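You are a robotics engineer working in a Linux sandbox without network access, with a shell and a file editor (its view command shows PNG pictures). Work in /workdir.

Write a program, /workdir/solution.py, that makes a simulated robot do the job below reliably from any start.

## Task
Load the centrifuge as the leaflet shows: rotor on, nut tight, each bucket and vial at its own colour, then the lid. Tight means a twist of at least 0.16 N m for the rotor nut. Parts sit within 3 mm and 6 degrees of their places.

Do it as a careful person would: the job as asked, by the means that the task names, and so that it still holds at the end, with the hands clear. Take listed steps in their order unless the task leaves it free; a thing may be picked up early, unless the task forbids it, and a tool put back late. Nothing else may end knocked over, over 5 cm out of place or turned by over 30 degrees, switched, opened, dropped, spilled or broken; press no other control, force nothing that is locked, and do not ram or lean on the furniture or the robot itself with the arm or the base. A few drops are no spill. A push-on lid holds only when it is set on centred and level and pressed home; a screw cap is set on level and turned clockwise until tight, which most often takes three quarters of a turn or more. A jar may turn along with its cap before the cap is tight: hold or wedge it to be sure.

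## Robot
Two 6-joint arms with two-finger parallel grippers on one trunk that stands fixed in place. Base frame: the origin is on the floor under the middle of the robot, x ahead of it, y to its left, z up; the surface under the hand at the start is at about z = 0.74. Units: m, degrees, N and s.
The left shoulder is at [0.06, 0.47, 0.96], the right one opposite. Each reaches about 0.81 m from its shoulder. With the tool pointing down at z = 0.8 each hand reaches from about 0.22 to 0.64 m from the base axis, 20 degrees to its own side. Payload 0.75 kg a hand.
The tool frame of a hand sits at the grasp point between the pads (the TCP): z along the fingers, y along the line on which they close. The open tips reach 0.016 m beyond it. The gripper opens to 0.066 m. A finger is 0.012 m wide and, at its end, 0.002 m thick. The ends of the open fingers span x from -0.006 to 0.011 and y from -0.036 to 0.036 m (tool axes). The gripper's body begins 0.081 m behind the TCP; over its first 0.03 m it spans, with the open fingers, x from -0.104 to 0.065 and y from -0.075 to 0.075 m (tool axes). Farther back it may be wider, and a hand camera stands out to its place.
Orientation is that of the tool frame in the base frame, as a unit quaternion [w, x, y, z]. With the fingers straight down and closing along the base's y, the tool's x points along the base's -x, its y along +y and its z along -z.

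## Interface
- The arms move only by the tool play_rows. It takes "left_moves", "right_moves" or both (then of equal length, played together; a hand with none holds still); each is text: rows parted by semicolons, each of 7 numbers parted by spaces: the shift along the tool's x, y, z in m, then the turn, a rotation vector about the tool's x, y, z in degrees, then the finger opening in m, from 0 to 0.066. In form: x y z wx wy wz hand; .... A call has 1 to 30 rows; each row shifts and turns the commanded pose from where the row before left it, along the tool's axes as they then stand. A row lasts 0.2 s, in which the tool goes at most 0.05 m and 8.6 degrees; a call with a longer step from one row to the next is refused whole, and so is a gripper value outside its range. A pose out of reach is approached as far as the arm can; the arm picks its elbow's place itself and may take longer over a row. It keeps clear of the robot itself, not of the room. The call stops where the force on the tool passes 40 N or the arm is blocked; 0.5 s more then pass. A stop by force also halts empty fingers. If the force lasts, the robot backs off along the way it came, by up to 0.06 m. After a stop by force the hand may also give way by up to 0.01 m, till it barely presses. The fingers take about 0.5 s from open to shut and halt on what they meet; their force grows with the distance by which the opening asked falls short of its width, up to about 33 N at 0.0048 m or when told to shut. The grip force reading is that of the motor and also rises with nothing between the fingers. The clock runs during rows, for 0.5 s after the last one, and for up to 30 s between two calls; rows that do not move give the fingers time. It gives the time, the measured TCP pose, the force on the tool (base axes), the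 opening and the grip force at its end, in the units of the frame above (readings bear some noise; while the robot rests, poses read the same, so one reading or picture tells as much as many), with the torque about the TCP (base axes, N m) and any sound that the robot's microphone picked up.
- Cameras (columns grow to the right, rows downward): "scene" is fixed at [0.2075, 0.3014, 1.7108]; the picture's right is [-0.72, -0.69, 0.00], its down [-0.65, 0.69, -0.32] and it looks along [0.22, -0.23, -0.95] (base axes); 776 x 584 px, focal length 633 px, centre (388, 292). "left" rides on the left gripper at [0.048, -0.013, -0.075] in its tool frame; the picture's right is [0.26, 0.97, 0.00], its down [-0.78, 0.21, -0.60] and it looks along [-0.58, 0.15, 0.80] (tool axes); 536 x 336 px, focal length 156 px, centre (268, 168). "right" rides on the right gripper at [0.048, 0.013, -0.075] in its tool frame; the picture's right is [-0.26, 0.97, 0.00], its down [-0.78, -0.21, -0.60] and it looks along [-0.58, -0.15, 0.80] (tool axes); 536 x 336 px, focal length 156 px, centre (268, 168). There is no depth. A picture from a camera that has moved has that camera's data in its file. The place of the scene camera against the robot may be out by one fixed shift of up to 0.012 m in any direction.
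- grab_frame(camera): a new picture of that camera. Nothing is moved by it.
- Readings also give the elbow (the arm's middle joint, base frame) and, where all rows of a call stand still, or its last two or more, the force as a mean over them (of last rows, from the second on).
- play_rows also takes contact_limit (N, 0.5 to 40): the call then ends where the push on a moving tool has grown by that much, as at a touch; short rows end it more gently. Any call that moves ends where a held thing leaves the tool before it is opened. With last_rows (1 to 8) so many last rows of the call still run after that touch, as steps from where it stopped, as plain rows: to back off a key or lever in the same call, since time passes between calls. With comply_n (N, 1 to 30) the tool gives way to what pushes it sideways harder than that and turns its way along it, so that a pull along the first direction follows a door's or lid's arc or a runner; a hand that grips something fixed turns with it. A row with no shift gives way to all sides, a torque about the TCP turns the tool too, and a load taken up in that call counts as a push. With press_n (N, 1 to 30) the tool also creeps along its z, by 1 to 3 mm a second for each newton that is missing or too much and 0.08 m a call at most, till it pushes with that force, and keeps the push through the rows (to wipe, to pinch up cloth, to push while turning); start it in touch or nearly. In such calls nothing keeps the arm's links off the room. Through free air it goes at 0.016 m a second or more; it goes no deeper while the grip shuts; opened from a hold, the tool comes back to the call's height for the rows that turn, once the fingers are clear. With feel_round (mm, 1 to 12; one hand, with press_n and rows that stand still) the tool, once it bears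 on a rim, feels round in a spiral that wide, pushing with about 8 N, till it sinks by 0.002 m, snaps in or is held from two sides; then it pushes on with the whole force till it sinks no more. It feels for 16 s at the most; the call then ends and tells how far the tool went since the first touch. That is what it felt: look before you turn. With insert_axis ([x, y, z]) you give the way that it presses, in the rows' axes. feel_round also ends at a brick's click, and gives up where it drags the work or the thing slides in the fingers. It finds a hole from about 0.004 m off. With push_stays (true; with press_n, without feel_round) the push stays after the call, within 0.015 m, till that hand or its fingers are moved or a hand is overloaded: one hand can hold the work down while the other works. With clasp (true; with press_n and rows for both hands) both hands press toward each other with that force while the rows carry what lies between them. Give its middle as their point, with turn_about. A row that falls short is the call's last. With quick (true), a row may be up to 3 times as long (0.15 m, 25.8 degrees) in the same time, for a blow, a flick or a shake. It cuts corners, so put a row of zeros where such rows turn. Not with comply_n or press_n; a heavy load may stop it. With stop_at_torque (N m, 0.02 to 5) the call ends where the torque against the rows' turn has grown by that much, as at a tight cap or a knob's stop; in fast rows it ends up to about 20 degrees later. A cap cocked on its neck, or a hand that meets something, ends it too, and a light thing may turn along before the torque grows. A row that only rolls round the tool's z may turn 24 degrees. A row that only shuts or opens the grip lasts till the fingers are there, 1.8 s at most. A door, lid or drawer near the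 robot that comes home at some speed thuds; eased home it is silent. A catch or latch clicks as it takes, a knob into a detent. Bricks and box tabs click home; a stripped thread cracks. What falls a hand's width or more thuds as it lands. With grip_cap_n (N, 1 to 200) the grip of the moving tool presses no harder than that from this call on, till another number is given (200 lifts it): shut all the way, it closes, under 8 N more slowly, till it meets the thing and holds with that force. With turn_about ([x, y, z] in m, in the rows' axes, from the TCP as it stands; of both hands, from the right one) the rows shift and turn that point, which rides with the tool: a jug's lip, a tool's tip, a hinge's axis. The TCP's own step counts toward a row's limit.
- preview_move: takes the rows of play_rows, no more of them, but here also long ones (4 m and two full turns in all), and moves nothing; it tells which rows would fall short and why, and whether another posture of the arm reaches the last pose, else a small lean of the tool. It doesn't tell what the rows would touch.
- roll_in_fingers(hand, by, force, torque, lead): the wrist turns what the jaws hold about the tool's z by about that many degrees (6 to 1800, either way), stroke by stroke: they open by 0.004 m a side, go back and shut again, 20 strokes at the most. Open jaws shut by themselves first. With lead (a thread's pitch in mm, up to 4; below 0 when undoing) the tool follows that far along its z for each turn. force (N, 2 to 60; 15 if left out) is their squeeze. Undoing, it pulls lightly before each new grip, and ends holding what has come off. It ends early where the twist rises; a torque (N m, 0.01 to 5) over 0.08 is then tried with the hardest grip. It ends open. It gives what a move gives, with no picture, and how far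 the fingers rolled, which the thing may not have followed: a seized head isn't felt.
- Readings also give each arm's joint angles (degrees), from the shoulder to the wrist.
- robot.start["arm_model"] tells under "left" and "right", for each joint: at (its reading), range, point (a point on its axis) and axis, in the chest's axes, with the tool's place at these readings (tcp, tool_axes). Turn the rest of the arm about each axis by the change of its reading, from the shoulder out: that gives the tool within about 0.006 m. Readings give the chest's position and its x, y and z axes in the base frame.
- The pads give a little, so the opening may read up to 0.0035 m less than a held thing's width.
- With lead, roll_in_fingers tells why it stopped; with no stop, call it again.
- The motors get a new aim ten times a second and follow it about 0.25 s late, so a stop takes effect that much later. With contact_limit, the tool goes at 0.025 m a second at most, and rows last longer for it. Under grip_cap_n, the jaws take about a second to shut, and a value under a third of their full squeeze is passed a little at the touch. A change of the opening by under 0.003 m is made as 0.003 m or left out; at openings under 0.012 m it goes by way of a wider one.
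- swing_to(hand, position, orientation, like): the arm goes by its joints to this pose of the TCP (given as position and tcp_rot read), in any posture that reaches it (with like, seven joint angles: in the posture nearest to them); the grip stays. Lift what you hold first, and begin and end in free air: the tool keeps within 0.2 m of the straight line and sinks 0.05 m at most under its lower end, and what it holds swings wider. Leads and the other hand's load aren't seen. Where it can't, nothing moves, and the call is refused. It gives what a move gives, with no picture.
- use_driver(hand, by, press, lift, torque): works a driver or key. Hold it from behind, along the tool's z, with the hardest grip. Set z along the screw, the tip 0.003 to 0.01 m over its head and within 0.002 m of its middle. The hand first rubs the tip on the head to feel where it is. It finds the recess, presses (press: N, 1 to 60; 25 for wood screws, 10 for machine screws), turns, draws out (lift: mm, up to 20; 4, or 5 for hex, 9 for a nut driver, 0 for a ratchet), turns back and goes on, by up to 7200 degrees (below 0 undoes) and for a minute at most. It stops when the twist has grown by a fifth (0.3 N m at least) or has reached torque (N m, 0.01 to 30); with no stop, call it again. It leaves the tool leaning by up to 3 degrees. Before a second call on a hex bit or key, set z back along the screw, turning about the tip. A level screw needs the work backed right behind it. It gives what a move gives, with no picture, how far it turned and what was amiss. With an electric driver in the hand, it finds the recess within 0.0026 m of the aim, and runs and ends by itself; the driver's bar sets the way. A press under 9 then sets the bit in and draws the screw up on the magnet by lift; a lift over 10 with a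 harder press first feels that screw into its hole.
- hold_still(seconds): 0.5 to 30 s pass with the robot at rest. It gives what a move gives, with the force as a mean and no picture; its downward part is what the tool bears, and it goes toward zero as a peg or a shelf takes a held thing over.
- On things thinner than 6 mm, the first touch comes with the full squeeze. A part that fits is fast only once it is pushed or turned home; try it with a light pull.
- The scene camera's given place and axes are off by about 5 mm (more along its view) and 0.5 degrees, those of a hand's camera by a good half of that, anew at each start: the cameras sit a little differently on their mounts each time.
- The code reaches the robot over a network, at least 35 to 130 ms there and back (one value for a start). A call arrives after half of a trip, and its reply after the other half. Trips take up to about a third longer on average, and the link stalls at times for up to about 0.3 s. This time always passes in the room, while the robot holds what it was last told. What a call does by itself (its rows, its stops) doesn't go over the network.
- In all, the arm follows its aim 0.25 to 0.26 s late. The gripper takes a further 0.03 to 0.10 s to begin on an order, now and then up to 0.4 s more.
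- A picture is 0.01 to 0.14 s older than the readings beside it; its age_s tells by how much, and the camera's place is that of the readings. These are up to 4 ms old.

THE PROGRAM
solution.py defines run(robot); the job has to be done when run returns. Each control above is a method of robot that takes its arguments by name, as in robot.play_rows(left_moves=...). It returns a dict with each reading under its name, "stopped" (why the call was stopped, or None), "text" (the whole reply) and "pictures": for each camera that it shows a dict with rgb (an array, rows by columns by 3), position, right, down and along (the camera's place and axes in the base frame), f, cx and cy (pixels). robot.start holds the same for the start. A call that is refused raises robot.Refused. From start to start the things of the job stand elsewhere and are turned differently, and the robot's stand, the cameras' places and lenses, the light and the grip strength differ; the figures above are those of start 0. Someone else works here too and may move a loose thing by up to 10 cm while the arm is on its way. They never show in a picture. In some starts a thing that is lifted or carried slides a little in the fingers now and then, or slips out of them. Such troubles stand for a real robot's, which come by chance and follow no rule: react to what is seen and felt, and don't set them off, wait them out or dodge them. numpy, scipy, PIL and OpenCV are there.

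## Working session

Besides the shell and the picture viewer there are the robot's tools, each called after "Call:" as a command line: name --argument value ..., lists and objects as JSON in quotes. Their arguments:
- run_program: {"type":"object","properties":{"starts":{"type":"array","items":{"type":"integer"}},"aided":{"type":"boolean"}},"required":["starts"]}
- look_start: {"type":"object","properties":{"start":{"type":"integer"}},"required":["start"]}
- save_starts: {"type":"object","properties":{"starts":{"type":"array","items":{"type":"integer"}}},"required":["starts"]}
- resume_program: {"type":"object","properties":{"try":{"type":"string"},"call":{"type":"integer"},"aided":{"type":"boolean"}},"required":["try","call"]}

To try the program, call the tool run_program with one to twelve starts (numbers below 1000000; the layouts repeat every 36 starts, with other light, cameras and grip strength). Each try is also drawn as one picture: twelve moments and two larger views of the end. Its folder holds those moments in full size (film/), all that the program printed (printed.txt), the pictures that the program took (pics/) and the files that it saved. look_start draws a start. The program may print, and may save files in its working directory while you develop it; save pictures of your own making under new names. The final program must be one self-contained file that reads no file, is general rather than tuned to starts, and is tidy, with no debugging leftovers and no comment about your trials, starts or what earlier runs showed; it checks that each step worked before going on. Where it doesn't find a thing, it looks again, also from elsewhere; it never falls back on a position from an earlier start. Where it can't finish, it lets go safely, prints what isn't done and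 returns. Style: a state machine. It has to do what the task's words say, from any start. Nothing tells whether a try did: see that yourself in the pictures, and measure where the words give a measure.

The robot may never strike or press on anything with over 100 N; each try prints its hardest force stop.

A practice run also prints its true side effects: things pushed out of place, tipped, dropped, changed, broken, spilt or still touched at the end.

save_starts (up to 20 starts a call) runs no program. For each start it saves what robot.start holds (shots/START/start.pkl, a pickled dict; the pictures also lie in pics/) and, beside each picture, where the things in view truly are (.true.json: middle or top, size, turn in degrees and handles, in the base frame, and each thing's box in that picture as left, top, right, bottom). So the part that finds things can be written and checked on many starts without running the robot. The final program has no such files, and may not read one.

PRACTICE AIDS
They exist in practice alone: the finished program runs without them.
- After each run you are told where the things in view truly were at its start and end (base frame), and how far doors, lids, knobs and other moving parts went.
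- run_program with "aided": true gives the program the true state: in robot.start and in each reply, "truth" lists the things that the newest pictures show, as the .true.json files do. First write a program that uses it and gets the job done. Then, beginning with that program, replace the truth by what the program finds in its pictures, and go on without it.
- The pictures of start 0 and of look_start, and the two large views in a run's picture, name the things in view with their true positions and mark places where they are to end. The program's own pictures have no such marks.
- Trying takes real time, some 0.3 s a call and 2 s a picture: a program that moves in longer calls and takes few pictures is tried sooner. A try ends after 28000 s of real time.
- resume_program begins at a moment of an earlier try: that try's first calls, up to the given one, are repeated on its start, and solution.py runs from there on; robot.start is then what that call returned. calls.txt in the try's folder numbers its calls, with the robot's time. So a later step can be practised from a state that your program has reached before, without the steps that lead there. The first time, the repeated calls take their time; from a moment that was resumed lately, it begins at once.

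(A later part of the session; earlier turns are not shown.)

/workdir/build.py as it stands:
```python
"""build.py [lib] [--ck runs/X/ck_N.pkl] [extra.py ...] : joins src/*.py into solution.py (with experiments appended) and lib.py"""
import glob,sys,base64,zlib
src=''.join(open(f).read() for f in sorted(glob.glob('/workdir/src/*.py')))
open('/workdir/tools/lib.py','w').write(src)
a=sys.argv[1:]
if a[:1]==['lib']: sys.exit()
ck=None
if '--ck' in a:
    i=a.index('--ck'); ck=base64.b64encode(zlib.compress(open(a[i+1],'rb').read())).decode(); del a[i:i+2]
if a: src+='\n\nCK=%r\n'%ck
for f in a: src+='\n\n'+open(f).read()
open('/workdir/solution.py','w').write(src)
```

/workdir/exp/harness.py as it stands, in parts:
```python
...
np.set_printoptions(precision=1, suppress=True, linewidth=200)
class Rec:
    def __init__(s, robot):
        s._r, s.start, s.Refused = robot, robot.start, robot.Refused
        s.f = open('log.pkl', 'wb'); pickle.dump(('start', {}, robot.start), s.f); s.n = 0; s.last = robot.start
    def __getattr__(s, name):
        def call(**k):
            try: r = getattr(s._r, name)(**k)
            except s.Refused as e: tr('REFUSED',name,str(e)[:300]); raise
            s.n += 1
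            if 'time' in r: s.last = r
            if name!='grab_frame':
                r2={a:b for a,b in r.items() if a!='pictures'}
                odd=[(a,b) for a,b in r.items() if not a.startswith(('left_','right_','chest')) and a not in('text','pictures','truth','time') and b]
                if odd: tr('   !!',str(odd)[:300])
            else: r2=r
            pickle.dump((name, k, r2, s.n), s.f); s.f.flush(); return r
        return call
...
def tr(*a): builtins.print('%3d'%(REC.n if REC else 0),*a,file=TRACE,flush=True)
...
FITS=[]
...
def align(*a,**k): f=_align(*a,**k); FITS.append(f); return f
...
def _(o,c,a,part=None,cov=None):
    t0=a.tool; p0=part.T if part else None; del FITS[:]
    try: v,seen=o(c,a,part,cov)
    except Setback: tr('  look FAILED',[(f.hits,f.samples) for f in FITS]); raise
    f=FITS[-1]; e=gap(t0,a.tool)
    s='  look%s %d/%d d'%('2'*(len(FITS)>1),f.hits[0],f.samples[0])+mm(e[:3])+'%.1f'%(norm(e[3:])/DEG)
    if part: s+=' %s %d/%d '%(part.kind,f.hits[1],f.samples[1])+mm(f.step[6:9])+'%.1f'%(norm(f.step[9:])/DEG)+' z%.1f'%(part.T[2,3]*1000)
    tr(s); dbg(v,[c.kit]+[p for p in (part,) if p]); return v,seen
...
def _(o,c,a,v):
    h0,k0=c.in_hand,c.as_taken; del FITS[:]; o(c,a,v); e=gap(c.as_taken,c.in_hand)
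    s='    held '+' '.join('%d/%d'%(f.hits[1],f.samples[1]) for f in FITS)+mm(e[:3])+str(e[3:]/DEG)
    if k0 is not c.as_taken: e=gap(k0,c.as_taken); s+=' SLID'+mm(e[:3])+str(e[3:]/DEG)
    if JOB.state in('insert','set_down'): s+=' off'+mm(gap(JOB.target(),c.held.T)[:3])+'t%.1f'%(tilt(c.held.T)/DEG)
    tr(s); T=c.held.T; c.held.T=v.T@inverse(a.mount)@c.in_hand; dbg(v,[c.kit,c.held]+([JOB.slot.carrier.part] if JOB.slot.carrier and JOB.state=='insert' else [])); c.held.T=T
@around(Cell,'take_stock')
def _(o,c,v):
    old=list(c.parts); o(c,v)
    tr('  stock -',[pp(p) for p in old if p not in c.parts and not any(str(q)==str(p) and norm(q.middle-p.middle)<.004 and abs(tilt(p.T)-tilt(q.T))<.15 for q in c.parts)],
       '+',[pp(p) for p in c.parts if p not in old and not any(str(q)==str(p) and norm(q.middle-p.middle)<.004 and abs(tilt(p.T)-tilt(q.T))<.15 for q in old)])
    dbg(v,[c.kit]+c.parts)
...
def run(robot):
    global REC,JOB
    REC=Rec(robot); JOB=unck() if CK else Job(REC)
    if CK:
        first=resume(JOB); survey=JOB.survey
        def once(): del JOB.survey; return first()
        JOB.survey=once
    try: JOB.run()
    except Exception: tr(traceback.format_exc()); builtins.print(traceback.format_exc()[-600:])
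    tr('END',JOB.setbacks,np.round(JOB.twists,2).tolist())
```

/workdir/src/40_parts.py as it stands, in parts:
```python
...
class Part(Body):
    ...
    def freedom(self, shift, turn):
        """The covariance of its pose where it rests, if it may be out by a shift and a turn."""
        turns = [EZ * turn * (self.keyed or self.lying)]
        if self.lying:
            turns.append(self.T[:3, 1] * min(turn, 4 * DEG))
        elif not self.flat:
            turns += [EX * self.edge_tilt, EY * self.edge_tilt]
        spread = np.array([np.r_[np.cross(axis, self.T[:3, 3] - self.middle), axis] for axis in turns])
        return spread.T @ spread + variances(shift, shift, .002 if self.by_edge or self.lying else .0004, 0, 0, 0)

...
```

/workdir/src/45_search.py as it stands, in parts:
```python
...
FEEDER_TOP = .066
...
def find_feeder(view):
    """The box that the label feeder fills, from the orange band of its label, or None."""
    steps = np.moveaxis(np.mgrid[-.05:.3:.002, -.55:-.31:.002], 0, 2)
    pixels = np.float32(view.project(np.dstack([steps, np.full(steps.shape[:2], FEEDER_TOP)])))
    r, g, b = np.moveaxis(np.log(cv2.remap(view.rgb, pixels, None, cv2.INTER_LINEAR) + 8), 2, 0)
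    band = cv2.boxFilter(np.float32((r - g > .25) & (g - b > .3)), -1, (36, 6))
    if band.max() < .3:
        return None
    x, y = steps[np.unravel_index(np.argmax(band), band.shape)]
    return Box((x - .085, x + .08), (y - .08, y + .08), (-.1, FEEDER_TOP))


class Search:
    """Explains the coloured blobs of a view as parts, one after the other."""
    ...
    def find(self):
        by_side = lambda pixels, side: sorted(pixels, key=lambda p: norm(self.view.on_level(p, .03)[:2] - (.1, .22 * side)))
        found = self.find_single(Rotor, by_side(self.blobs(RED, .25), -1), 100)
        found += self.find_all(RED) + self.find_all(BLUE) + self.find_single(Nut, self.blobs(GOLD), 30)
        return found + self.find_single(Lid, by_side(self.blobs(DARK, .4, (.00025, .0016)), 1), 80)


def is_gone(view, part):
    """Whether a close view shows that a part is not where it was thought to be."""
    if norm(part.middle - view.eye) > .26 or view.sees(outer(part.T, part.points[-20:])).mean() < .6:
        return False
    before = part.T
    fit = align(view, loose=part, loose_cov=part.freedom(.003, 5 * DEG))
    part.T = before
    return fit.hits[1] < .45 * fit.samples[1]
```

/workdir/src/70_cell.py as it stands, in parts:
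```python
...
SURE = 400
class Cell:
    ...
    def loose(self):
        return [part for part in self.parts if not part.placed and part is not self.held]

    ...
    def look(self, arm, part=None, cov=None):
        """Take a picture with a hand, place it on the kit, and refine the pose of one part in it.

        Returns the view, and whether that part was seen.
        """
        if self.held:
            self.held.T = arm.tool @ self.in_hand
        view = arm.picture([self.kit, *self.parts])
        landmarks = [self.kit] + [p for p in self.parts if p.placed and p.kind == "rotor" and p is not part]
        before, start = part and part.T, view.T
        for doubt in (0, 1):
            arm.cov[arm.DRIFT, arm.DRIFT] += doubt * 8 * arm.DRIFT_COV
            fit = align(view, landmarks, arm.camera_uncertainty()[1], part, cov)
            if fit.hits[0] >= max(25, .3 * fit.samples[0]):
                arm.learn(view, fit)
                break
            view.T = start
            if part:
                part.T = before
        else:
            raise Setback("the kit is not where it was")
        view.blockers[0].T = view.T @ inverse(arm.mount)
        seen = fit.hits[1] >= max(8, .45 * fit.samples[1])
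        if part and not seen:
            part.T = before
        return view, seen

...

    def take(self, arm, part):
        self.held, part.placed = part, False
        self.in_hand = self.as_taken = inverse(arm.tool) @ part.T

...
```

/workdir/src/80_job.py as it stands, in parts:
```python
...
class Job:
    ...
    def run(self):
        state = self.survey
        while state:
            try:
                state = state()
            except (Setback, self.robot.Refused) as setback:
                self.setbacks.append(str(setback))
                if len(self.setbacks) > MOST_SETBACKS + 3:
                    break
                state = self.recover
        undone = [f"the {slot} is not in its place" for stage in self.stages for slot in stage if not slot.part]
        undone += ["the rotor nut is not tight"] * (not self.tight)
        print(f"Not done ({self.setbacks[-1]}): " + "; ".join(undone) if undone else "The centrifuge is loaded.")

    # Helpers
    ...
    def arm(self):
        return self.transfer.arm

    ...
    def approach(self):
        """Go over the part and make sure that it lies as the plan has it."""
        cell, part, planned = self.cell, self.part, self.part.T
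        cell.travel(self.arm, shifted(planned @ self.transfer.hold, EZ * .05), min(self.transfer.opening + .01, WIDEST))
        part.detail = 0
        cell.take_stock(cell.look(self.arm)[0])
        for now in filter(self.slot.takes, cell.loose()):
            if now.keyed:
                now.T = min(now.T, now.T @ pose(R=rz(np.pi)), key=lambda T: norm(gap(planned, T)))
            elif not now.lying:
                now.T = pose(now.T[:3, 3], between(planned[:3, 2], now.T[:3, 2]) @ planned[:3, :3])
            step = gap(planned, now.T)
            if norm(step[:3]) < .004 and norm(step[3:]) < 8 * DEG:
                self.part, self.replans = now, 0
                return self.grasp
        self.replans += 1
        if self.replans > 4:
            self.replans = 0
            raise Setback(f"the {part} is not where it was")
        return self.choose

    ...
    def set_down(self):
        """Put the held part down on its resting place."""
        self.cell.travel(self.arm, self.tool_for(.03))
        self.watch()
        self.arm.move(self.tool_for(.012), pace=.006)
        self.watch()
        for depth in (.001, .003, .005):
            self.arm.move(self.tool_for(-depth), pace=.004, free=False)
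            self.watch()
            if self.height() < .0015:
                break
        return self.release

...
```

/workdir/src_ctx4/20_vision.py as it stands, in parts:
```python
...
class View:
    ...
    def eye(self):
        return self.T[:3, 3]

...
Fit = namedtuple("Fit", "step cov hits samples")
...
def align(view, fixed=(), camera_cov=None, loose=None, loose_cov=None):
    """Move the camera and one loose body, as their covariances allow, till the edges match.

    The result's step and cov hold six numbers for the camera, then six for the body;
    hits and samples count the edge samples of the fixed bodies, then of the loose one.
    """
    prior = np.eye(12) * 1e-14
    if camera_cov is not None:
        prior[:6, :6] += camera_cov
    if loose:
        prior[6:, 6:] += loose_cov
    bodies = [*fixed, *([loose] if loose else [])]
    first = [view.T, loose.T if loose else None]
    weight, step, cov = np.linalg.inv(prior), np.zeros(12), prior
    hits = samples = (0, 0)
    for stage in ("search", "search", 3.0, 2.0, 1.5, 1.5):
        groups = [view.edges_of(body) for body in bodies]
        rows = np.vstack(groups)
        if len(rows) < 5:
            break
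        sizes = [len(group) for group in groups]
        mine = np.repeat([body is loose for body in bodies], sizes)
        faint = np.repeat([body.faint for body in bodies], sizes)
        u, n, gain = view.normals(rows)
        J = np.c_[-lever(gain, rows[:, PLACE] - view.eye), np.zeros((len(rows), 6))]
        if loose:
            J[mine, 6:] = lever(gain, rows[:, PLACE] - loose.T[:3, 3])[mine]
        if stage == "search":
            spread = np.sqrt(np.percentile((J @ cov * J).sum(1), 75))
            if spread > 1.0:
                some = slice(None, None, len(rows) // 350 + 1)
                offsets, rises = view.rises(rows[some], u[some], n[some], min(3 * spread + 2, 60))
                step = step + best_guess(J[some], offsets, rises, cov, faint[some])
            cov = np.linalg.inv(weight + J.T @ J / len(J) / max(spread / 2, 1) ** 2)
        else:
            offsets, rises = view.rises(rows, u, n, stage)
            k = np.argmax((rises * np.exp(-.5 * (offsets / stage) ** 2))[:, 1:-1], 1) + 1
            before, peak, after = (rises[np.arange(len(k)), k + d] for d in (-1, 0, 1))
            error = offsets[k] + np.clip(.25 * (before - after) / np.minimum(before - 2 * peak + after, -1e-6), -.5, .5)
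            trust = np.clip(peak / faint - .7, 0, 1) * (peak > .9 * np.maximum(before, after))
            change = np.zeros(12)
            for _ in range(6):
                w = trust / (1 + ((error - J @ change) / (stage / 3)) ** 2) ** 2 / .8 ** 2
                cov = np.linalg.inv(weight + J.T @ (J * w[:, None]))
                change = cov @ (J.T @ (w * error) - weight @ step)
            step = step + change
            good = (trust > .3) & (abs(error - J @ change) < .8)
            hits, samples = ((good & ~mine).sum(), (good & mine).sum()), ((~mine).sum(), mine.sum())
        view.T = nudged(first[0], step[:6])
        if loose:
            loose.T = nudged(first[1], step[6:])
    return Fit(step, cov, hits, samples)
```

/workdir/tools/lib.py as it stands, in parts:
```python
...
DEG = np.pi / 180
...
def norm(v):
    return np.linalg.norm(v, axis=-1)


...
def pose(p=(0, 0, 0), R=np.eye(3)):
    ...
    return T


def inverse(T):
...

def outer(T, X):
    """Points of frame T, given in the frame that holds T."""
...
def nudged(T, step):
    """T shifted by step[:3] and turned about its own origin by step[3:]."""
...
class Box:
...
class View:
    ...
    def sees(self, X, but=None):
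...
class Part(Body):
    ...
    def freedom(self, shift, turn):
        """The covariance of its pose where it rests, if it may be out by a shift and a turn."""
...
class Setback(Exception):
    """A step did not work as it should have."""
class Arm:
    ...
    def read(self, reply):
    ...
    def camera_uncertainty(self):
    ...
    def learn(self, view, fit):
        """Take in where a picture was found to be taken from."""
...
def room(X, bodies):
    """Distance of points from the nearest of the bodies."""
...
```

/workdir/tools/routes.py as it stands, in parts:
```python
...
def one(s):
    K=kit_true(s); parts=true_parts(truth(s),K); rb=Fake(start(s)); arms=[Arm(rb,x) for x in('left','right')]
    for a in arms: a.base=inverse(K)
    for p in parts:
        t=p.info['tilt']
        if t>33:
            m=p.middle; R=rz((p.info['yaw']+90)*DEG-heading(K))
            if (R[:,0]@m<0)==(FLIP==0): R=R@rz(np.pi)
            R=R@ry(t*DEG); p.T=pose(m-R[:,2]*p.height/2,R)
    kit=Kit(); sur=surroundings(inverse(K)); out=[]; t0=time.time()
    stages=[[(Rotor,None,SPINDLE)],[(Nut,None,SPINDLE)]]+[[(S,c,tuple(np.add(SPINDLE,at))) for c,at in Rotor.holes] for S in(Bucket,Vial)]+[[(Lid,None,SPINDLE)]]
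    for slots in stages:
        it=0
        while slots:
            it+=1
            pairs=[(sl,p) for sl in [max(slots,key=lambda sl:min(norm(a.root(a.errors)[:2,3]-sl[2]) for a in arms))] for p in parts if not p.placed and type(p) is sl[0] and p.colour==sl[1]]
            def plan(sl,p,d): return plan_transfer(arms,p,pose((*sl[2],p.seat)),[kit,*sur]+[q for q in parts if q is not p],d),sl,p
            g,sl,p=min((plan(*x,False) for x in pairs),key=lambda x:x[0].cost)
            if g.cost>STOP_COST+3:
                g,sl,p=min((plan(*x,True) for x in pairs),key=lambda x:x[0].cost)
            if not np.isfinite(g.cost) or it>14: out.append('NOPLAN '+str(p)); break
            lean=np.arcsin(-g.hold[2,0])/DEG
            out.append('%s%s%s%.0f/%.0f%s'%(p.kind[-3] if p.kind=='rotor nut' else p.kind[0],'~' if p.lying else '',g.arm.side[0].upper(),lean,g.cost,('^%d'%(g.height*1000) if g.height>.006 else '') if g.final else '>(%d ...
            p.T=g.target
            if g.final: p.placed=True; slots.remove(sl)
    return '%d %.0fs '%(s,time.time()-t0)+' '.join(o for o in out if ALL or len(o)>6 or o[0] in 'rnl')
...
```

```bash
cd /workdir; python - <<'EOF'
p='/workdir/src/45_search.py'; s=open(p).read()
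s=s.replace('''    x, y = steps[np.unravel_index(np.argmax(band), band.shape)]
    return Box((x - .085, x + .08), (y - .08, y + .08), (-.1, FEEDER_TOP))''','''    x, y = steps[band > .85 * band.max()].mean(0)
    return Box((x - .085, x + .07), (y - .07, y + .073), (-.1, FEEDER_TOP))''')
open(p,'w').write(s)
EOF
python build.py exp/harness.py
```

```text
(no output)
```

Call:
run_program --starts '[7,0]'

```text
start 7: the program ran to its end; ended at 800 s after 311 calls; force stops 0; side effects: none; picture: runs/019_start7/film.png
truly, at the start (base frame, m): white centrifuge middle [0.467, 0.05, 0.814], turned -90.0 degrees; rotor middle [0.564, -0.171, 0.762], turned -138.0 degrees; red bucket middle [0.415, -0.11, 0.773], turned 90.0 degrees; red vial middle [0.383, 0.198, 0.78], turned 90.0 degrees; red bucket middle [0.29, -0.233, 0.773], turned 130.0 degrees; red vial middle [0.273, 0.203, 0.77], turned 4.0 degrees; blue bucket middle [0.365, -0.205, 0.773], turned 149.0 degrees; blue vial middle [0.309, 0.244, 0.78], turned -160.0 degrees; blue bucket middle [0.326, -0.064, 0.773], turned -100.0 degrees; blue vial middle [0.39, 0.299, 0.78], turned 106.0 degrees; centrifuge lid middle [0.545, 0.288, 0.778], turned -60.0 degrees; rotor nut middle [0.304, 0.365, 0.748], turned 115.0 degrees; green kit board middle [0.445, 0.05, 0.758], turned -90.0 degrees; sample label middle [0.536, -0.335, 0.815], turned -90.0 degrees; label feeder middle [0.571, -0.335, 0.777], turned -90.0 degrees
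truly, at the end (base frame, m): white centrifuge middle [0.467, 0.05, 0.814], turned -90.0 degrees; rotor middle [0.48, 0.05, 0.854], turned -90.0 degrees; red bucket middle [0.415, -0.11, 0.773], turned 90.0 degrees; red vial middle [0.383, 0.198, 0.78], turned 90.0 degrees; red bucket middle [0.29, -0.233, 0.773], turned 130.0 degrees; red vial middle [0.273, 0.203, 0.77], turned 4.0 degrees; blue bucket middle [0.365, -0.205, 0.773], turned 149.0 degrees; blue vial middle [0.309, 0.244, 0.78], turned -160.0 degrees; blue bucket middle [0.326, -0.064, 0.773], turned -100.0 degrees; blue vial middle [0.39, 0.299, 0.78], turned 106.0 degrees; centrifuge lid middle [0.545, 0.288, 0.778], turned -60.0 degrees; rotor nut middle [0.304, 0.365, 0.748], turned 115.0 degrees; brown mailer front wall middle [0.317, -0.64, 0.741], turned to 0.0 degrees (shut 90.0, open 0.0); brown mailer right front ear middle [0.319, -0.775, 0.741], turned to -0.0 degrees (shut 90.0, open 0.0); brown mailer left front ear middle [0.318, -0.505, 0.741], turned to -0.0 degrees (shut 90.0, open 0.0); brown mailer middle [0.415, -0.64, 0.741], turned -90.0 degrees
truly, parts that move: brown mailer left front ear turns from 90 (shut) to 0 (open) degrees: -0 at the start, -0 to -0 on the way, -0 at the end; brown mailer left wall top turns from 90 (shut) to 0 (open) degrees: 0 at the start, 0 to 0 on the way, 0 at the end; brown mailer left inner wall turns from 90 (shut) to 0 (open) degrees: 0 at the start, 0 to 0 on the way, 0 at the end; brown mailer left outer wall turns from 90 (shut) to 0 (open) degrees: 0 at the start, 0 to 0 on the way, 0 at the end; brown mailer front wall turns from 90 (shut) to 0 (open) degrees: 0 at the start, 0 to 0 on the way, 0 at the end; brown mailer right front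 ear turns from 90 (shut) to 0 (open) degrees: -0 at the start, -0 to -0 on the way, -0 at the end
Not done (the kit is not where it was): the rotor nut is not in its place; the blue bucket is not in its place; the blue bucket is not in its place; the red bucket is not in its place; the red bucket is not in its place; the blue vial is not in its place; the blue vial is not in its place; the red vial is not in its place; the red vial is not in its place; the lid is not in its place; the rotor nut is not tight

start 0: the program ran to its end; ended at 818 s after 336 calls; force stops 0; side effects: none; picture: runs/019_start0/film.png
truly, at the start (base frame, m): white centrifuge middle [0.484, 0.048, 0.814], turned -91.0 degrees; rotor middle [0.553, -0.174, 0.762], turned -74.0 degrees; red bucket middle [0.43, -0.111, 0.773], turned 89.0 degrees; red vial middle [0.402, 0.197, 0.78], turned 89.0 degrees; red bucket middle [0.368, -0.208, 0.773], turned 36.0 degrees; red vial middle [0.319, 0.174, 0.78], turned 133.0 degrees; blue bucket middle [0.429, -0.176, 0.773], turned 89.0 degrees; blue vial middle [0.273, 0.209, 0.748], turned 112.0 degrees; blue bucket middle [0.325, -0.066, 0.773], turned 125.0 degrees; blue vial middle [0.402, 0.249, 0.78], turned 89.0 degrees; centrifuge lid middle [0.58, 0.287, 0.778], turned -66.0 degrees; rotor nut middle [0.347, 0.304, 0.758], turned -148.0 degrees; green kit board middle [0.462, 0.049, 0.758], turned -91.0 degrees; green lead middle [0.589, 0.445, 0.743]; sample label middle [0.536, -0.335, 0.815], turned -90.0 degrees; label feeder middle [0.571, -0.335, 0.777], turned -90.0 degrees
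truly, at the end (base frame, m): white centrifuge middle [0.484, 0.048, 0.814], turned -91.0 degrees; rotor middle [0.313, 0.051, 0.762], turned -91.0 degrees; red bucket middle [0.43, -0.111, 0.773], turned 89.0 degrees; red vial middle [0.402, 0.198, 0.78], turned 89.0 degrees; red bucket middle [0.368, -0.208, 0.773], turned 36.0 degrees; red vial middle [0.319, 0.174, 0.78], turned 133.0 degrees; blue bucket middle [0.429, -0.176, 0.773], turned 89.0 degrees; blue vial middle [0.273, 0.209, 0.748], turned 112.0 degrees; blue bucket middle [0.325, -0.066, 0.773], turned 125.0 degrees; blue vial middle [0.402, 0.25, 0.78], turned 89.0 degrees; centrifuge lid middle [0.581, 0.287, 0.778], turned -66.0 degrees; rotor nut middle [0.347, 0.304, 0.758], turned -148.0 degrees; brown mailer front wall middle [0.317, -0.64, 0.741], turned to 0.0 degrees (shut 90.0, open 0.0); brown mailer right front ear middle [0.318, -0.775, 0.741], turned to -0.0 degrees (shut 90.0, open 0.0); brown mailer left front ear middle [0.318, -0.505, 0.741], turned to -0.0 degrees (shut 90.0, open 0.0); brown mailer middle [0.415, -0.64, 0.741], turned -90.0 degrees
truly, parts that move: brown mailer left front ear turns from 90 (shut) to 0 (open) degrees: -0 at the start, -0 to -0 on the way, -0 at the end; brown mailer left wall top turns from 90 (shut) to 0 (open) degrees: 0 at the start, 0 to 0 on the way, 0 at the end; brown mailer left inner wall turns from 90 (shut) to 0 (open) degrees: 0 at the start, 0 to 0 on the way, 0 at the end; brown mailer left outer wall turns from 90 (shut) to 0 (open) degrees: 0 at the start, 0 to 0 on the way, 0 at the end; brown mailer front wall turns from 90 (shut) to 0 (open) degrees: 0 at the start, 0 to 0 on the way, 0 at the end; brown mailer right front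 ear turns from 90 (shut) to 0 (open) degrees: -0 at the start, -0 to -0 on the way, -0 at the end
Not done (the kit is not where it was): the rotor is not in its place; the rotor nut is not in its place; the blue bucket is not in its place; the blue bucket is not in its place; the red bucket is not in its place; the red bucket is not in its place; the blue vial is not in its place; the blue vial is not in its place; the red vial is not in its place; the red vial is not in its place; the lid is not in its place; the rotor nut is not tight
```

```bash
cd /workdir; head -90 runs/019_start7/trace.txt | cut -c1-260
```

```text
  0 == survey t0 
  3   stock - [] + ['blue vial[-136.  194.   30.] t0 d645', 'red bucket[-154. -284.   21.] t0 d642', 'red bucket[ -29. -161.   21.] t0 d624', 'blue bucket[-118. -115.   21.] t0 d623', 'blue bucket[ -79. -256.   21.] t0 d609', 'rotor nut[-141.  315.   -2.] t3 d
  6    !! [("left joints allow a turn about the tool's z of", [180.0, -170.0])]
  7   look 109/114 d[-1.5 -5.8  1.7]1.4
  7   stock - [] + ['red vial[-160.  111.    9.] t88 d595']
  8    !! [("left joints allow a turn about the tool's z of", [180.0, -170.0])]
  9   look 110/129 d[-1.   1.8 -1.4]1.1
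  9   stock - [] + []
 10    !! [("left joints allow a turn about the tool's z of", [170.0, -170.0])]
 11    !! [("right joints allow a turn about the tool's z of", [170.0, -170.0])]
 12   look 108/121 d[-4.5  2.   1.5]0.8
 12   stock - ['blue bucket[-118. -115.   21.] t0 d623'] + ['blue bucket[-117. -111.   21.] t0 d547']
 13    !! [("right joints allow a turn about the tool's z of", [170.0, -170.0])]
 14   look 158/191 d[ 0.8 -3.3 -1.8]0.5
 14   stock - [] + []
 14 == choose t26 
 14 == approach t26 rotor[ 120. -221.   12.] t0 d572
 14   plan right lean 30 cost 3.3 op46 [35.  0. 93.] 0.0 True
 15    !! [("right joints allow a turn about the tool's z of", [130.0, -210.0])]
 16   look 42/43 d[-0.3  1.1 -0.3]0.2
 16   stock - [] + []
 16 == grasp t31 
 17    !! [("right joints allow a turn about the tool's z of", [130.0, -210.0])]
 17   move err [-0.8 -0.4 -0. ] 0.2 F [1.5 2.1 4.3] tq-0.11 op46.1
 18   look 28/29 d[-0.   0.1  0.4]0.1 rotor 473/488 [ 0.5 -0.6  0. ]0.0 z-0.2
 19    !! [("right joints allow a turn about the tool's z of", [130.0, -220.0])]
 19   move err [-0.   1.3 -0.4] 0.3 F [-8.  -5.8  5.2] tq-0.10 op46.1
 20   look FAILED [((np.int64(23), np.int64(398)), (np.int64(23), np.int64(426))), ((np.int64(23), np.int64(396)), (np.int64(23), np.int64(425)))]
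 20 SETBACK the kit is not where it was
 20 == recover t39 
 21    !! [("right joints allow a turn about the tool's z of", [130.0, -220.0])]
 22    !! [("right joints allow a turn about the tool's z of", [130.0, -210.0])]
 22   move err [-0.  -1.  -0.4] 0.2 F [ 0.6  1.  -6.7] tq0.13 op52.9
 22 == survey t44 
 23    !! [("right joints allow a turn about the tool's z of", [170.0, -170.0])]
 26   stock - [] + []
 26 == choose t51 
 26 == approach t51 rotor[ 120. -221.   12.] t0 d536
 26   plan right lean 30 cost 3.3 op46 [35.  0. 93.] 0.0 True
 27    !! [("right joints allow a turn about the tool's z of", [130.0, -210.0])]
 28   look 42/43 d[ 0.1  0.5 -0.1]0.1
 28   stock - [] + ['red vial[  62. -238.   30.] t0 d1173', 'blue vial[  64. -210.   30.] t0 d899']
 28 == grasp t60 
 29    !! [("right joints allow a turn about the tool's z of", [130.0, -210.0])]
 29   move err [ 0.9 -4.1 -2.4] 0.8 F [1.7 1.5 3.6] tq-0.14 op46.1
 30   look 25/26 d[-0.5  0.1  0.5]0.1 rotor 206/213 [ 0.5 -0.2  0. ]0.1 z-0.0
 31    !! [("right joints allow a turn about the tool's z of", [130.0, -220.0])]
 31   move err [-1.7 -1.8 -2.4] 0.4 F [-4.9 -3.3  3.5] tq-0.14 op46.1
 32   look FAILED [((np.int64(13), np.int64(100)), (np.int64(13), np.int64(118))), ((np.int64(13), np.int64(96)), (np.int64(13), np.int64(115)))]
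 32 SETBACK the kit is not where it was
 32 == recover t68 
 33    !! [("right joints allow a turn about the tool's z of", [130.0, -220.0])]
 34    !! [("right joints allow a turn about the tool's z of", [130.0, -210.0])]
 34   move err [-0.  -0.3 -2.1] 0.2 F [ 0.7  0.7 -5.7] tq0.12 op52.9
 34 == survey t73 
 35    !! [("right joints allow a turn about the tool's z of", [170.0, -170.0])]
 38   stock - [] + []
 38 == choose t79 
 38 == approach t79 rotor[ 120. -221.   12.] t0 d534
 38   plan right lean 30 cost 3.6 op46 [35.  0. 93.] 0.0 True
 39    !! [("right joints allow a turn about the tool's z of", [120.0, -230.0])]
 40   look 44/45 d[ 0.   0.4 -0.3]0.0
 40   stock - ['red vial[  62. -238.   30.] t0 d400', 'blue vial[  64. -210.   30.] t0 d400'] + []
 40 == grasp t87 
 41    !! [("right joints allow a turn about the tool's z of", [120.0, -230.0])]
 41   move err [-0.3  0.9 -2.5] 0.4 F [-7.9 -5.1  4.2] tq-0.18 op46.1
 42   look 44/45 d[-0.  -0.3  0.2]0.0 rotor 459/476 [ 0.5 -0.6  0.1]0.2 z0.0
 43    !! [("right joints allow a turn about the tool's z of", [110.0, -230.0])]
 43   move err [-0.4  0.2  0. ] 0.2 F [1.3 1.  3.6] tq-0.15 op46.1
 44   look FAILED [((np.int64(19), np.int64(396)), (np.int64(19), np.int64(414))), ((np.int64(19), np.int64(394)), (np.int64(19), np.int64(414)))]
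 44 SETBACK the kit is not where it was
 44 == recover t94 
 45    !! [("right joints allow a turn about the tool's z of", [110.0, -230.0])]
 46    !! [("right joints allow a turn about the tool's z of", [120.0, -230.0])]
 46   move err [ 0.3  0.3 -2.1] 0.6 F [ 0.8  0.1 -6.3] tq0.14 op52.9
 46 == survey t98 
 47    !! [("right joints allow a turn about the tool's z of", [170.0, -170.0])]
 50   stock - [] + []
 50 == choose t105 
 50 == approach t105 rotor[ 120. -221.   12.] t0 d536
 50   plan right lean 30 cost 3.3 op46 [35.  0. 93.] 0.0 True
 51    !! [("right joints allow a turn about the tool's z of", [130.0, -210.0])]
 52   look 42/43 d[-0.2  0.2 -0.3]0.0
 52   stock - [] + ['blue vial[  66. -209.   30.] t0 d912', 'red vial[  65. -238.   30.] t0 d910']
 52 == grasp t114 
 53    !! [("right joints allow a turn about the tool's z of", [130.0, -210.0])]
 53   move err [ 1.5 -0.   1.9] 0.1 F [1.1 1.7 4. ] tq-0.04 op46.1
 54   look 34/34 d[ 0.2 -0.3  0.4]0.0 rotor 256/269 [ 0.4 -0.2  0.1]0.1 z0.0
 55    !! [("right joints allow a turn about the tool's z of", [130.0, -220.0])]
 55   move err [ 0.6 -1.   0.1] 0.2 F [-0.3  0.6  3.3] tq-0.14 op46.1
```

```bash
cd /workdir; python - <<'EOF'
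p='/workdir/src/70_cell.py'; s=open(p).read()
old=s[s.index("        for doubt in (0, 1):"):s.index("    def take(self, arm, part):")]
new='''        for doubt in (0, 8):
            arm.cov[arm.DRIFT, arm.DRIFT] += doubt * arm.DRIFT_COV
            fit = align(view, landmarks, arm.camera_uncertainty()[1], part, cov)
            if fit.hits[0] >= .35 * fit.samples[0] or fit.samples[0] < 30:
                break
            view.T = start
            if part:
                part.T = before
        else:
            raise Setback("the kit is not where it was")
        seen = fit.hits[1] >= max(8, .45 * fit.samples[1])
        arm.learn(view, fit)
        view.blockers[0].T = view.T @ inverse(arm.mount)
        if part and not seen:
            part.T = before
        return view, seen

    def take_stock(self, view, doubted=None):
        """Bring the list of loose parts up to date with a view; a doubted part has to be found anew."""
        self.feeder = self.feeder or find_feeder(view)
        matches = {part: recognise(view, part) for part in self.loose()}
        unsure = [part for part, match in matches.items() if match is None or match < .7 or part is doubted]
        found = Search(view, self.kit, [part for part in self.parts if part not in unsure]).find()
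        for old in unsure:
            new = min(found, key=lambda part: norm(part.middle - old.middle), default=None)
            if new and norm(new.middle - old.middle) < .016:
                found.remove(new)
                if old is doubted or new.detail > .9 * old.detail:
                    self.parts[self.parts.index(old)] = new
            elif matches[old] is not None and matches[old] < .45:
                self.parts.remove(old)
        for new in sorted(found, key=lambda part: -part.detail):
            lacking = sum(str(part) == str(new) for part in self.parts) < new.count
            clear = room(outer(new.T, new.points * (.5, .5, 1)), self.parts).min() > 0
            if clear and (lacking or new.detail > SURE) and not (self.feeder and self.feeder.distance(new.middle) < 0):
                self.parts.append(new)

'''
s=s.replace(old,new); open(p,'w').write(s)
p='/workdir/src/45_search.py'; s=open(p).read()
s=s[:s.index("def is_gone")]+'''def recognise(view, part):
    """What share of a known part's edges a view shows, or None if it has no good sight of it.

    A good match that shows more detail than any before refines the part's pose.
    """
    distance = norm(part.middle - view.eye)
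    shown = view.sees(outer(part.T, part.points[-20:]), part).mean()
    if view.f / distance < 550 or shown < .6:
        return None
    before = part.T
    fit = align(view, loose=part, loose_cov=part.freedom(.003, 5 * DEG))
    match = fit.hits[1] / max(fit.samples[1], 1)
    if match >= .7 and shown * match * view.f / distance > .8 * part.detail:
        part.detail = shown * match * view.f / distance
    else:
        part.T = before
    return match
'''
open(p,'w').write(s)
p='/workdir/src/80_job.py'; s=open(p).read()
s=s.replace("cell.take_stock(cell.look(self.arm)[0])","cell.take_stock(cell.look(self.arm)[0], part if len(part.tilts) > 1 else None)")
open(p,'w').write(s)
p='/workdir/exp/harness.py'; s=open(p).read()
s=s.replace("'truth','time') and b]","'truth','time') and b and 'joints allow' not in a]")
s=s.replace("def _(o,c,v):\n    old=list(c.parts); o(c,v)","def _(o,c,v,*a):\n    old=list(c.parts); o(c,v,*a)")
s=s.replace("            try: r = getattr","            t0=time.time()\n            try: r = getattr").replace("            s.n += 1\n","            s.n += 1; s.real+=time.time()-t0\n").replace("s.n = 0;","s.n = 0; s.real=0; s.t0=time.time();")
s=s.replace("tr('END',","tr('END real %.0f of %.0f'%(REC.real,time.time()-REC.t0),")
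s=s.replace("[(f.hits,f.samples) for f in FITS]","['%d/%d'%(f.hits[0],f.samples[0]) for f in FITS]")
s=s.replace("class Rec:","MOST_SETBACKS=5\nclass Rec:")
open(p,'w').write(s)
p='/workdir/src/80_job.py'; s=open(p).read()
s=s.replace('''        undone = [f"the {slot} is not in its place" for stage in self.stages for slot in stage if not slot.part]
        undone += ["the rotor nut is not tight"] * (not self.tight)
        print(f"Not done ({self.setbacks[-1]}): " + "; ".join(undone) if undone else "The centrifuge is loaded.")
''','''        missing = [str(slot) for stage in self.stages for slot in stage if not slot.part]
        if missing:
            print(f"Not done, as {self.setbacks[-1]}. Not in place: {', '.join(missing)}.",
                  "The rotor nut is tight." if self.tight else "The rotor nut is not tight.")
''')
open(p,'w').write(s)
EOF
grep -n "SETBACK" runs/019_start*/trace.txt | cut -d: -f3 | cut -c4- | sort | uniq -c; python build.py exp/harness.py
```

```text
     52  SETBACK the kit is not where it was
```

Call:
run_program --starts '[7,0]'

```text
start 7: the program ran to its end; ended at 83 s after 52 calls; force stops 0; side effects: cf nut is still touched; picture: runs/020_start7/film.png
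truly, at the start (base frame, m): white centrifuge middle [0.467, 0.05, 0.814], turned -90.0 degrees; rotor middle [0.564, -0.171, 0.762], turned -138.0 degrees; red bucket middle [0.415, -0.11, 0.773], turned 90.0 degrees; red vial middle [0.383, 0.198, 0.78], turned 90.0 degrees; red bucket middle [0.29, -0.233, 0.773], turned 130.0 degrees; red vial middle [0.273, 0.203, 0.77], turned 4.0 degrees; blue bucket middle [0.365, -0.205, 0.773], turned 149.0 degrees; blue vial middle [0.309, 0.244, 0.78], turned -160.0 degrees; blue bucket middle [0.326, -0.064, 0.773], turned -100.0 degrees; blue vial middle [0.39, 0.299, 0.78], turned 106.0 degrees; centrifuge lid middle [0.545, 0.288, 0.778], turned -60.0 degrees; rotor nut middle [0.304, 0.365, 0.748], turned 115.0 degrees; green kit board middle [0.445, 0.05, 0.758], turned -90.0 degrees; sample label middle [0.536, -0.335, 0.815], turned -90.0 degrees; label feeder middle [0.571, -0.335, 0.777], turned -90.0 degrees
truly, at the end (base frame, m): white centrifuge middle [0.467, 0.05, 0.814], turned -90.0 degrees; rotor middle [0.48, 0.05, 0.854], turned -90.0 degrees; red bucket middle [0.415, -0.11, 0.773], turned 90.0 degrees; red vial middle [0.383, 0.198, 0.78], turned 90.0 degrees; red bucket middle [0.29, -0.233, 0.773], turned 130.0 degrees; red vial middle [0.273, 0.203, 0.77], turned 4.0 degrees; blue bucket middle [0.365, -0.205, 0.773], turned 149.0 degrees; blue vial middle [0.309, 0.244, 0.78], turned -160.0 degrees; blue bucket middle [0.326, -0.064, 0.773], turned -100.0 degrees; blue vial middle [0.39, 0.299, 0.78], turned 106.0 degrees; centrifuge lid middle [0.545, 0.288, 0.778], turned -60.0 degrees; rotor nut middle [0.303, 0.366, 0.793], turned 116.0 degrees; green lead middle [0.589, 0.445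, 0.743]; brown mailer left front ear middle [0.318, -0.505, 0.741], turned to -0.0 degrees (shut 90.0, open 0.0); brown mailer left wall top middle [0.415, -0.465, 0.741], turned to 0.0 degrees (shut 90.0, open 0.0); brown mailer left inner wall middle [0.415, -0.431, 0.741], turned to 0.0 degrees (shut 90.0, open 0.0)
truly, parts that move: brown mailer left front ear turns from 90 (shut) to 0 (open) degrees: -0 at the start, -0 to -0 on the way, -0 at the end; brown mailer left wall top turns from 90 (shut) to 0 (open) degrees: 0 at the start, 0 to 0 on the way, 0 at the end; brown mailer left inner wall turns from 90 (shut) to 0 (open) degrees: 0 at the start, 0 to 0 on the way, 0 at the end; brown mailer left outer wall turns from 90 (shut) to 0 (open) degrees: 0 at the start, 0 to 0 on the way, 0 at the end
^^^^^^^^^^^^^^^
  File "solution.py", line 322, in best_guess
    root = np.linalg.cholesky(cov + 1e-14 * np.eye(len(cov)))
    r = gufunc(a, signature=signature)
    raise LinAlgError("Matrix is not positive definite")
numpy.linalg.LinAlgError: Matrix is not positive definite

start 0: the program ran to its end; ended at 114 s after 80 calls; force stops 0; side effects: cf nut is still touched; picture: runs/020_start0/film.png
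truly, at the start (base frame, m): white centrifuge middle [0.484, 0.048, 0.814], turned -91.0 degrees; rotor middle [0.553, -0.174, 0.762], turned -74.0 degrees; red bucket middle [0.43, -0.111, 0.773], turned 89.0 degrees; red vial middle [0.402, 0.197, 0.78], turned 89.0 degrees; red bucket middle [0.368, -0.208, 0.773], turned 36.0 degrees; red vial middle [0.319, 0.174, 0.78], turned 133.0 degrees; blue bucket middle [0.429, -0.176, 0.773], turned 89.0 degrees; blue vial middle [0.273, 0.209, 0.748], turned 112.0 degrees; blue bucket middle [0.325, -0.066, 0.773], turned 125.0 degrees; blue vial middle [0.402, 0.249, 0.78], turned 89.0 degrees; centrifuge lid middle [0.58, 0.287, 0.778], turned -66.0 degrees; rotor nut middle [0.347, 0.304, 0.758], turned -148.0 degrees; green kit board middle [0.462, 0.049, 0.758], turned -91.0 degrees; green lead middle [0.589, 0.445, 0.743]; sample label middle [0.536, -0.335, 0.815], turned -90.0 degrees; label feeder middle [0.571, -0.335, 0.777], turned -90.0 degrees
truly, at the end (base frame, m): white centrifuge middle [0.484, 0.048, 0.814], turned -91.0 degrees; rotor middle [0.497, 0.048, 0.854], turned -91.0 degrees; red bucket middle [0.43, -0.111, 0.773], turned 89.0 degrees; red vial middle [0.402, 0.198, 0.78], turned 89.0 degrees; red bucket middle [0.368, -0.208, 0.773], turned 36.0 degrees; red vial middle [0.319, 0.174, 0.78], turned 133.0 degrees; blue bucket middle [0.429, -0.176, 0.773], turned 89.0 degrees; blue bucket middle [0.325, -0.066, 0.773], turned 125.0 degrees; blue vial middle [0.402, 0.25, 0.78], turned 89.0 degrees; centrifuge lid middle [0.581, 0.287, 0.778], turned -66.0 degrees; rotor nut middle [0.498, 0.05, 0.897], turned -117.0 degrees; green kit board middle [0.462, 0.049, 0.758], turned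 -91.0 degrees; brown mailer left front ear middle [0.318, -0.505, 0.741], turned to -0.0 degrees (shut 90.0, open 0.0); brown mailer left wall top middle [0.415, -0.465, 0.741], turned to 0.0 degrees (shut 90.0, open 0.0); brown mailer left inner wall middle [0.415, -0.431, 0.741], turned to 0.0 degrees (shut 90.0, open 0.0); brown mailer left outer wall middle [0.415, -0.5, 0.741], turned to 0.0 degrees (shut 90.0, open 0.0)
truly, parts that move: brown mailer left front ear turns from 90 (shut) to 0 (open) degrees: -0 at the start, -0 to -0 on the way, -0 at the end; brown mailer left wall top turns from 90 (shut) to 0 (open) degrees: 0 at the start, 0 to 0 on the way, 0 at the end; brown mailer left inner wall turns from 90 (shut) to 0 (open) degrees: 0 at the start, 0 to 0 on the way, 0 at the end; brown mailer left outer wall turns from 90 (shut) to 0 (open) degrees: 0 at the start, 0 to 0 on the way, 0 at the end
^^^^^^^^^^^^^^^
  File "solution.py", line 322, in best_guess
    root = np.linalg.cholesky(cov + 1e-14 * np.eye(len(cov)))
    r = gufunc(a, signature=signature)
    raise LinAlgError("Matrix is not positive definite")
numpy.linalg.LinAlgError: Matrix is not positive definite
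```

```bash
cd /workdir; python - <<'EOF'
p='/workdir/src/20_vision.py'; s=open(p).read()
s=s.replace("root = np.linalg.cholesky(cov + 1e-14 * np.eye(len(cov)))","root = np.linalg.cholesky(cov)")
s=s.replace('''    prior = np.eye(12) * 1e-14
    if camera_cov is not None:
        prior[:6, :6] += camera_cov
    if loose:
        prior[6:, 6:] += loose_cov
''','''    prior = np.zeros((12, 12))
    if camera_cov is not None:
        prior[:6, :6] = camera_cov
    if loose:
        prior[6:, 6:] = loose_cov
    # The unknowns are counted in standard deviations along the directions that are free.
    sizes, directions = np.linalg.eigh(prior)
    modes = directions[:, sizes > 1e-12] * np.sqrt(sizes[sizes > 1e-12])
''')
s=s.replace('''    weight, step, cov = np.linalg.inv(prior), np.zeros(12), prior
''','''    weight = cov = np.eye(modes.shape[1])
    step = np.zeros(len(cov))
''')
s=s.replace('''[mine]
        if stage == "search":''','''[mine]
        J = J @ modes
        if stage == "search":''')
s=s.replace("change = np.zeros(12)","change = 0 * step").replace("J.T @ (w * error) - weight @ step","J.T @ (w * error) - step")
s=s.replace("nudged(first[0], step[:6])","nudged(first[0], modes[:6] @ step)").replace("nudged(first[1], step[6:])","nudged(first[1], modes[6:] @ step)")
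s=s.replace("return Fit(step, cov, hits, samples)","return Fit(modes @ step, modes @ cov @ modes.T, hits, samples)")
open(p,'w').write(s)
EOF
sed -n 10,200p runs/020_start0/trace.txt | cut -c1-200 | grep -v "^  File\|^    " | head -130
```

```text
 14   stock - [] + []
 14 == choose t23 
 14 == approach t23 rotor[  95. -222.   12.] t0 d619
 14   plan right lean 15 cost 6.2 op46 [-152.    0.    0.] 0.0 False
 16   look 68/86 d[0.8 0.5 0.6]0.4
 16   stock - [] + []
 16 == grasp t34 
 17   move err [-0.1  0.7 -0.2] 0.4 F [3.  1.4 3.8] tq0.05 op46.0
 18   look 67/85 d[-0.5  0.1 -0.2]0.3 rotor 465/493 [-0.1 -0.2  0. ]0.1 z0.3
 19   move err [ 0.6 -0.1  1. ] 0.3 F [2.9 1.2 3.8] tq0.09 op46.0
 20   look 62/71 d[-0.3 -0.1  0.2]0.1 rotor 409/438 [-0.1  0.   0. ]0.1 z0.3
 21   move err [1.1 0.4 0.3] 0.0 F [-13.1  -7.6   2. ] tq0.01 op46.0
 23   look 61/70 d[-0.1 -0.2 -0. ]0.1 rotor 365/390 [0.6 0.1 0. ]0.1 z0.3
 24   move err [-1.7 -1.4 -6. ] 0.4 F [ 0.   0.2 -9.2] tq-0.10 op31.2
 25   look 42/55 d[0.1 0.  0.1]0.1
 25     held 352/387 351/387[-0.  0. -0.][-0.2 -0.1 -0. ]
 25 == set_down t44 
 27   look 51/59 d[-1.4  2.4  2.1]0.3
 27     held 358/396 353/396[0.2 0.  1.2][-0.5 -0.3 -1.9] off[-3.6  0.5 25.2]t0.6
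 28   move err [-0.3 -2.4 -4.1] 0.7 F [ -6.6 -13.4   1.4] tq-0.01 op31.2
 29   look 48/52 d[0.1 0.2 0.2]0.1
 29     held 355/395 356/395[ 0.2 -0.   1.2][-0.5 -0.3 -1.8] off[-0.3 -2.6  8.1]t0.7
 30   move err [ 0.8 -1.2  3.6] 0.5 F [-4.1 -8.5  8.4] tq-0.02 op31.2
 31   look 39/48 d[-0.3  0.   0.1]0.0
 31     held 372/397 372/397[0.1 0.1 1.2][-1.  -0.8 -2.5] off[ 0.5 -1.2  2.8]t0.3
 32   move err [0.5 1.7 5.7] 0.5 F [ -8.6 -18.9   7.4] tq0.09 op31.2
 33   look 40/48 d[ 0.1  0.1 -0.1]0.0
 33     held 373/398 374/397[0.2 0.1 1.1][-1.  -0.5 -2.7] off[0.6 1.9 2.6]t0.2
 34   move err [0.6 1.8 7.6] 0.2 F [-3.1 -6.  10.5] tq-0.05 op31.2
 35   look 39/49 d[-0.   0.1 -0. ]0.0
 35     held 373/398 372/398[0.3 0.1 1.1][-1.1 -0.3 -2.9] off[0.6 2.  2.6]t0.1
 35 == release t55 
 37   move err [1.4 2.7 4.4] 0.7 F [ 0.8 -1.3 -5.5] tq0.06 op39.2
 37 == check t58 rotor[-151.    2.   12.] t0 d998
 38   look 72/96 d[ 1.  -0.6 -1.9]0.6 rotor 486/520 [ 1.3 -1.1  0.6]0.1 z0.6
 38 == choose t58 
 38 == approach t58 rotor[-150.    1.   13.] t0 d998
 38   plan left lean 15 cost 0.8 op46 [35.  0. 93.] 0.0 True
 41   look 76/85 d[-0.1 -1.4 -0.2]0.3
 41   stock - [] + []
 41 == grasp t68 
 42   move err [-2.7  0.1 -2. ] 0.5 F [ 0.6 -1.3  3.7] tq0.02 op46.0
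 43   look 33/36 d[-0.2  0.2 -0.1]0.0 rotor 439/474 [-0.2  0.1 -0. ]0.1 z1.0
 44   move err [-0.3  1.3 -1.6] 0.4 F [-0.6 -0.8  3.1] tq0.05 op46.0
 45   look 22/24 d[ 0. -0. -0.]0.1 rotor 399/437 [-0.2  0.1 -0. ]0.1 z0.9
 46   move err [-0.  -0.1 -1.3] 0.4 F [ 1.1 -3.9 -4.3] tq-0.03 op46.0
 47   move err [ 1.1  1.1 -1. ] 0.2 F [ 1.5  0.7 -7.1] tq0.08 op46.0
 49   look 12/13 d[ 0.1  0.1 -0.2]0.1 rotor 342/390 [-1.7 -0.3  0.1]0.6 z1.0
 50   move err [-1.   0.1 -2.4] 0.4 F [-0.5 -1.1 -9. ] tq-0.02 op31.1
 51   look 47/57 d[ 0.  -0.   0.3]0.2
 51     held 332/391 333/391[ 0.   0.  -0.1][-0.1 -0.1  0. ]
 51 == insert t79 
 53   look 179/257 d[ 0.5  0.8 -0.5]0.1
 53     held 320/390 318/390[ 0.1 -0.1 -0.1][ 0.   0.1 -0. ] off[ 1.1  5.  48.8]t0.6
 54   move err [-1.  -0.2 -1.1] 0.5 F [ 2.5 -1.7  2.6] tq-0.04 op31.1
 55   look 178/267 d[ 0.1 -0.1 -0.1]0.0
 55     held 318/390 318/390[ 0.1 -0.1 -0.1][ 0.   0.1 -0. ] off[-0.8 -0.3 35.8]t0.1
 56   move err [-0.4 -0.5 -0.2] 0.2 F [ 1.2 -2.2  2.1] tq0.00 op31.1
 57   move err [-0.2 -0.6 -0.3] 0.2 F [ 2.5 -1.7  1.4] tq0.00 op31.1
 58   look 187/272 d[-0.  0. -0.]0.0
 58     held 347/391 345/391[ 0.  -0.1 -0.1][-0. -0.  0.] off[-0.2 -0.6 23.7]t0.1
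 59   move err [-0.5 -0.1 -1.2] 0.2 F [ 1.5 -1.7  1.7] tq-0.01 op31.1
 60   look 161/244 d[0.1 0.3 0. ]0.0
 60     held 344/390 343/390[ 0.1 -0.1 -0.1][-0.   0.1 -0. ] off[-0.4  0.2  9.8]t0.1
 61   move err [ 0.3 -0.  -0. ] 0.3 F [ 1.5 -1.7  5.4] tq0.02 op31.1
 62   look 138/218 d[-0.1 -0.1 -0.1]0.0
 62     held 351/389 351/389[ 0.1 -0.1 -0.1][-0.   0.1 -0. ] off[ 0.2 -0.1 -0.1]t0.0
 62 == release t91 
 64   move err [-0.1 -0.1  2.7] 0.4 F [-0.3 -1.  -6.8] tq-0.03 op39.0
 64 == check t94 rotor[ 35.  -0. 105.] t0 d1088
 65   look 233/337 d[-0.  -0.1  0.2]0.0 rotor 477/515 [-0.   0.   0.2]0.4 z93.2
 65 == choose t94 
 65 == approach t94 rotor nut[-118.  254.    8.] t0 d602
 65   plan left lean 15 cost 1.8 op39 [ 35.   0. 117.] 0.002 True
 67   look 143/143 d[ 0.6 -0.6 -0.4]0.3
 67   stock - [] + []
 67 == grasp t100 
 68   move err [ 2.2 -1.5  1.9] 0.6 F [ 2.6 -0.8  3.8] tq-0.11 op39.0
 69   look 129/131 d[-0.1  0.4  0.1]0.1 rotor nut 92/95 [-0.2  0.2  0.2]0.0 z0.3
 70   move err [1.3 0.2 0.4] 0.2 F [ 1.9 -0.5  4.4] tq-0.15 op39.0
 71   look 129/129 d[-0.1  0.   0.1]0.0 rotor nut 94/100 [-0.2  0.3  0.3]0.0 z0.7
 72   move err [ 0.2  0.5 -0.3] 0.2 F [1.3 0.2 0.6] tq0.12 op39.0
 74   look 104/104 d[0.3 0.3 0.2]0.0 rotor nut 88/94 [-0.3  0.1  0.2]0.0 z0.9
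 75   move err [ 1.2 -1.4  1.6] 0.3 F [-1.6 -0.8 -8. ] tq0.11 op24.2
 76   look 96/97 d[ 0.1 -0.2 -0.4]0.1
 76     held 86/91 87/91[ 0.1 -0.1 -0.1][-0.1  0.2  0. ]
 76 == insert t109 
 78   look 725/849 d[-0.1  0.1  0.1]0.1
 78     held 85/91 85/90[ 1.7 -0.1  2. ][-0.   2.6  0. ] off[-4.8 -0.6 34.3]t3.3
 79   move err [-0.1  1.6 -4.8] 0.6 F [ 16.4 -15.7  -0.7] tq0.00 op24.1
 80   look 651/796 d[ 0.1  0.1 -0.3]0.0
 80 Traceback (most recent call last):
numpy.linalg.LinAlgError: Matrix is not positive definite

 80 END real 161 of 188 [] []
```

```bash
cd /workdir; python - <<'EOF'
p='/workdir/src/40_parts.py'; s=open(p).read()
s=s.replace(".002 if self.by_edge or self.lying else .0004,",".002 * (not self.flat),")
open(p,'w').write(s)
p='/workdir/src/80_job.py'; s=open(p).read()
s=s.replace("for depth in (.001, .003, .005):","for depth in (.002, .005):")
open(p,'w').write(s)
p='/workdir/src/45_search.py'; s=open(p).read()
open(p,'w').write(s)
EOF
python build.py exp/harness.py
```

```text
(no output)
```

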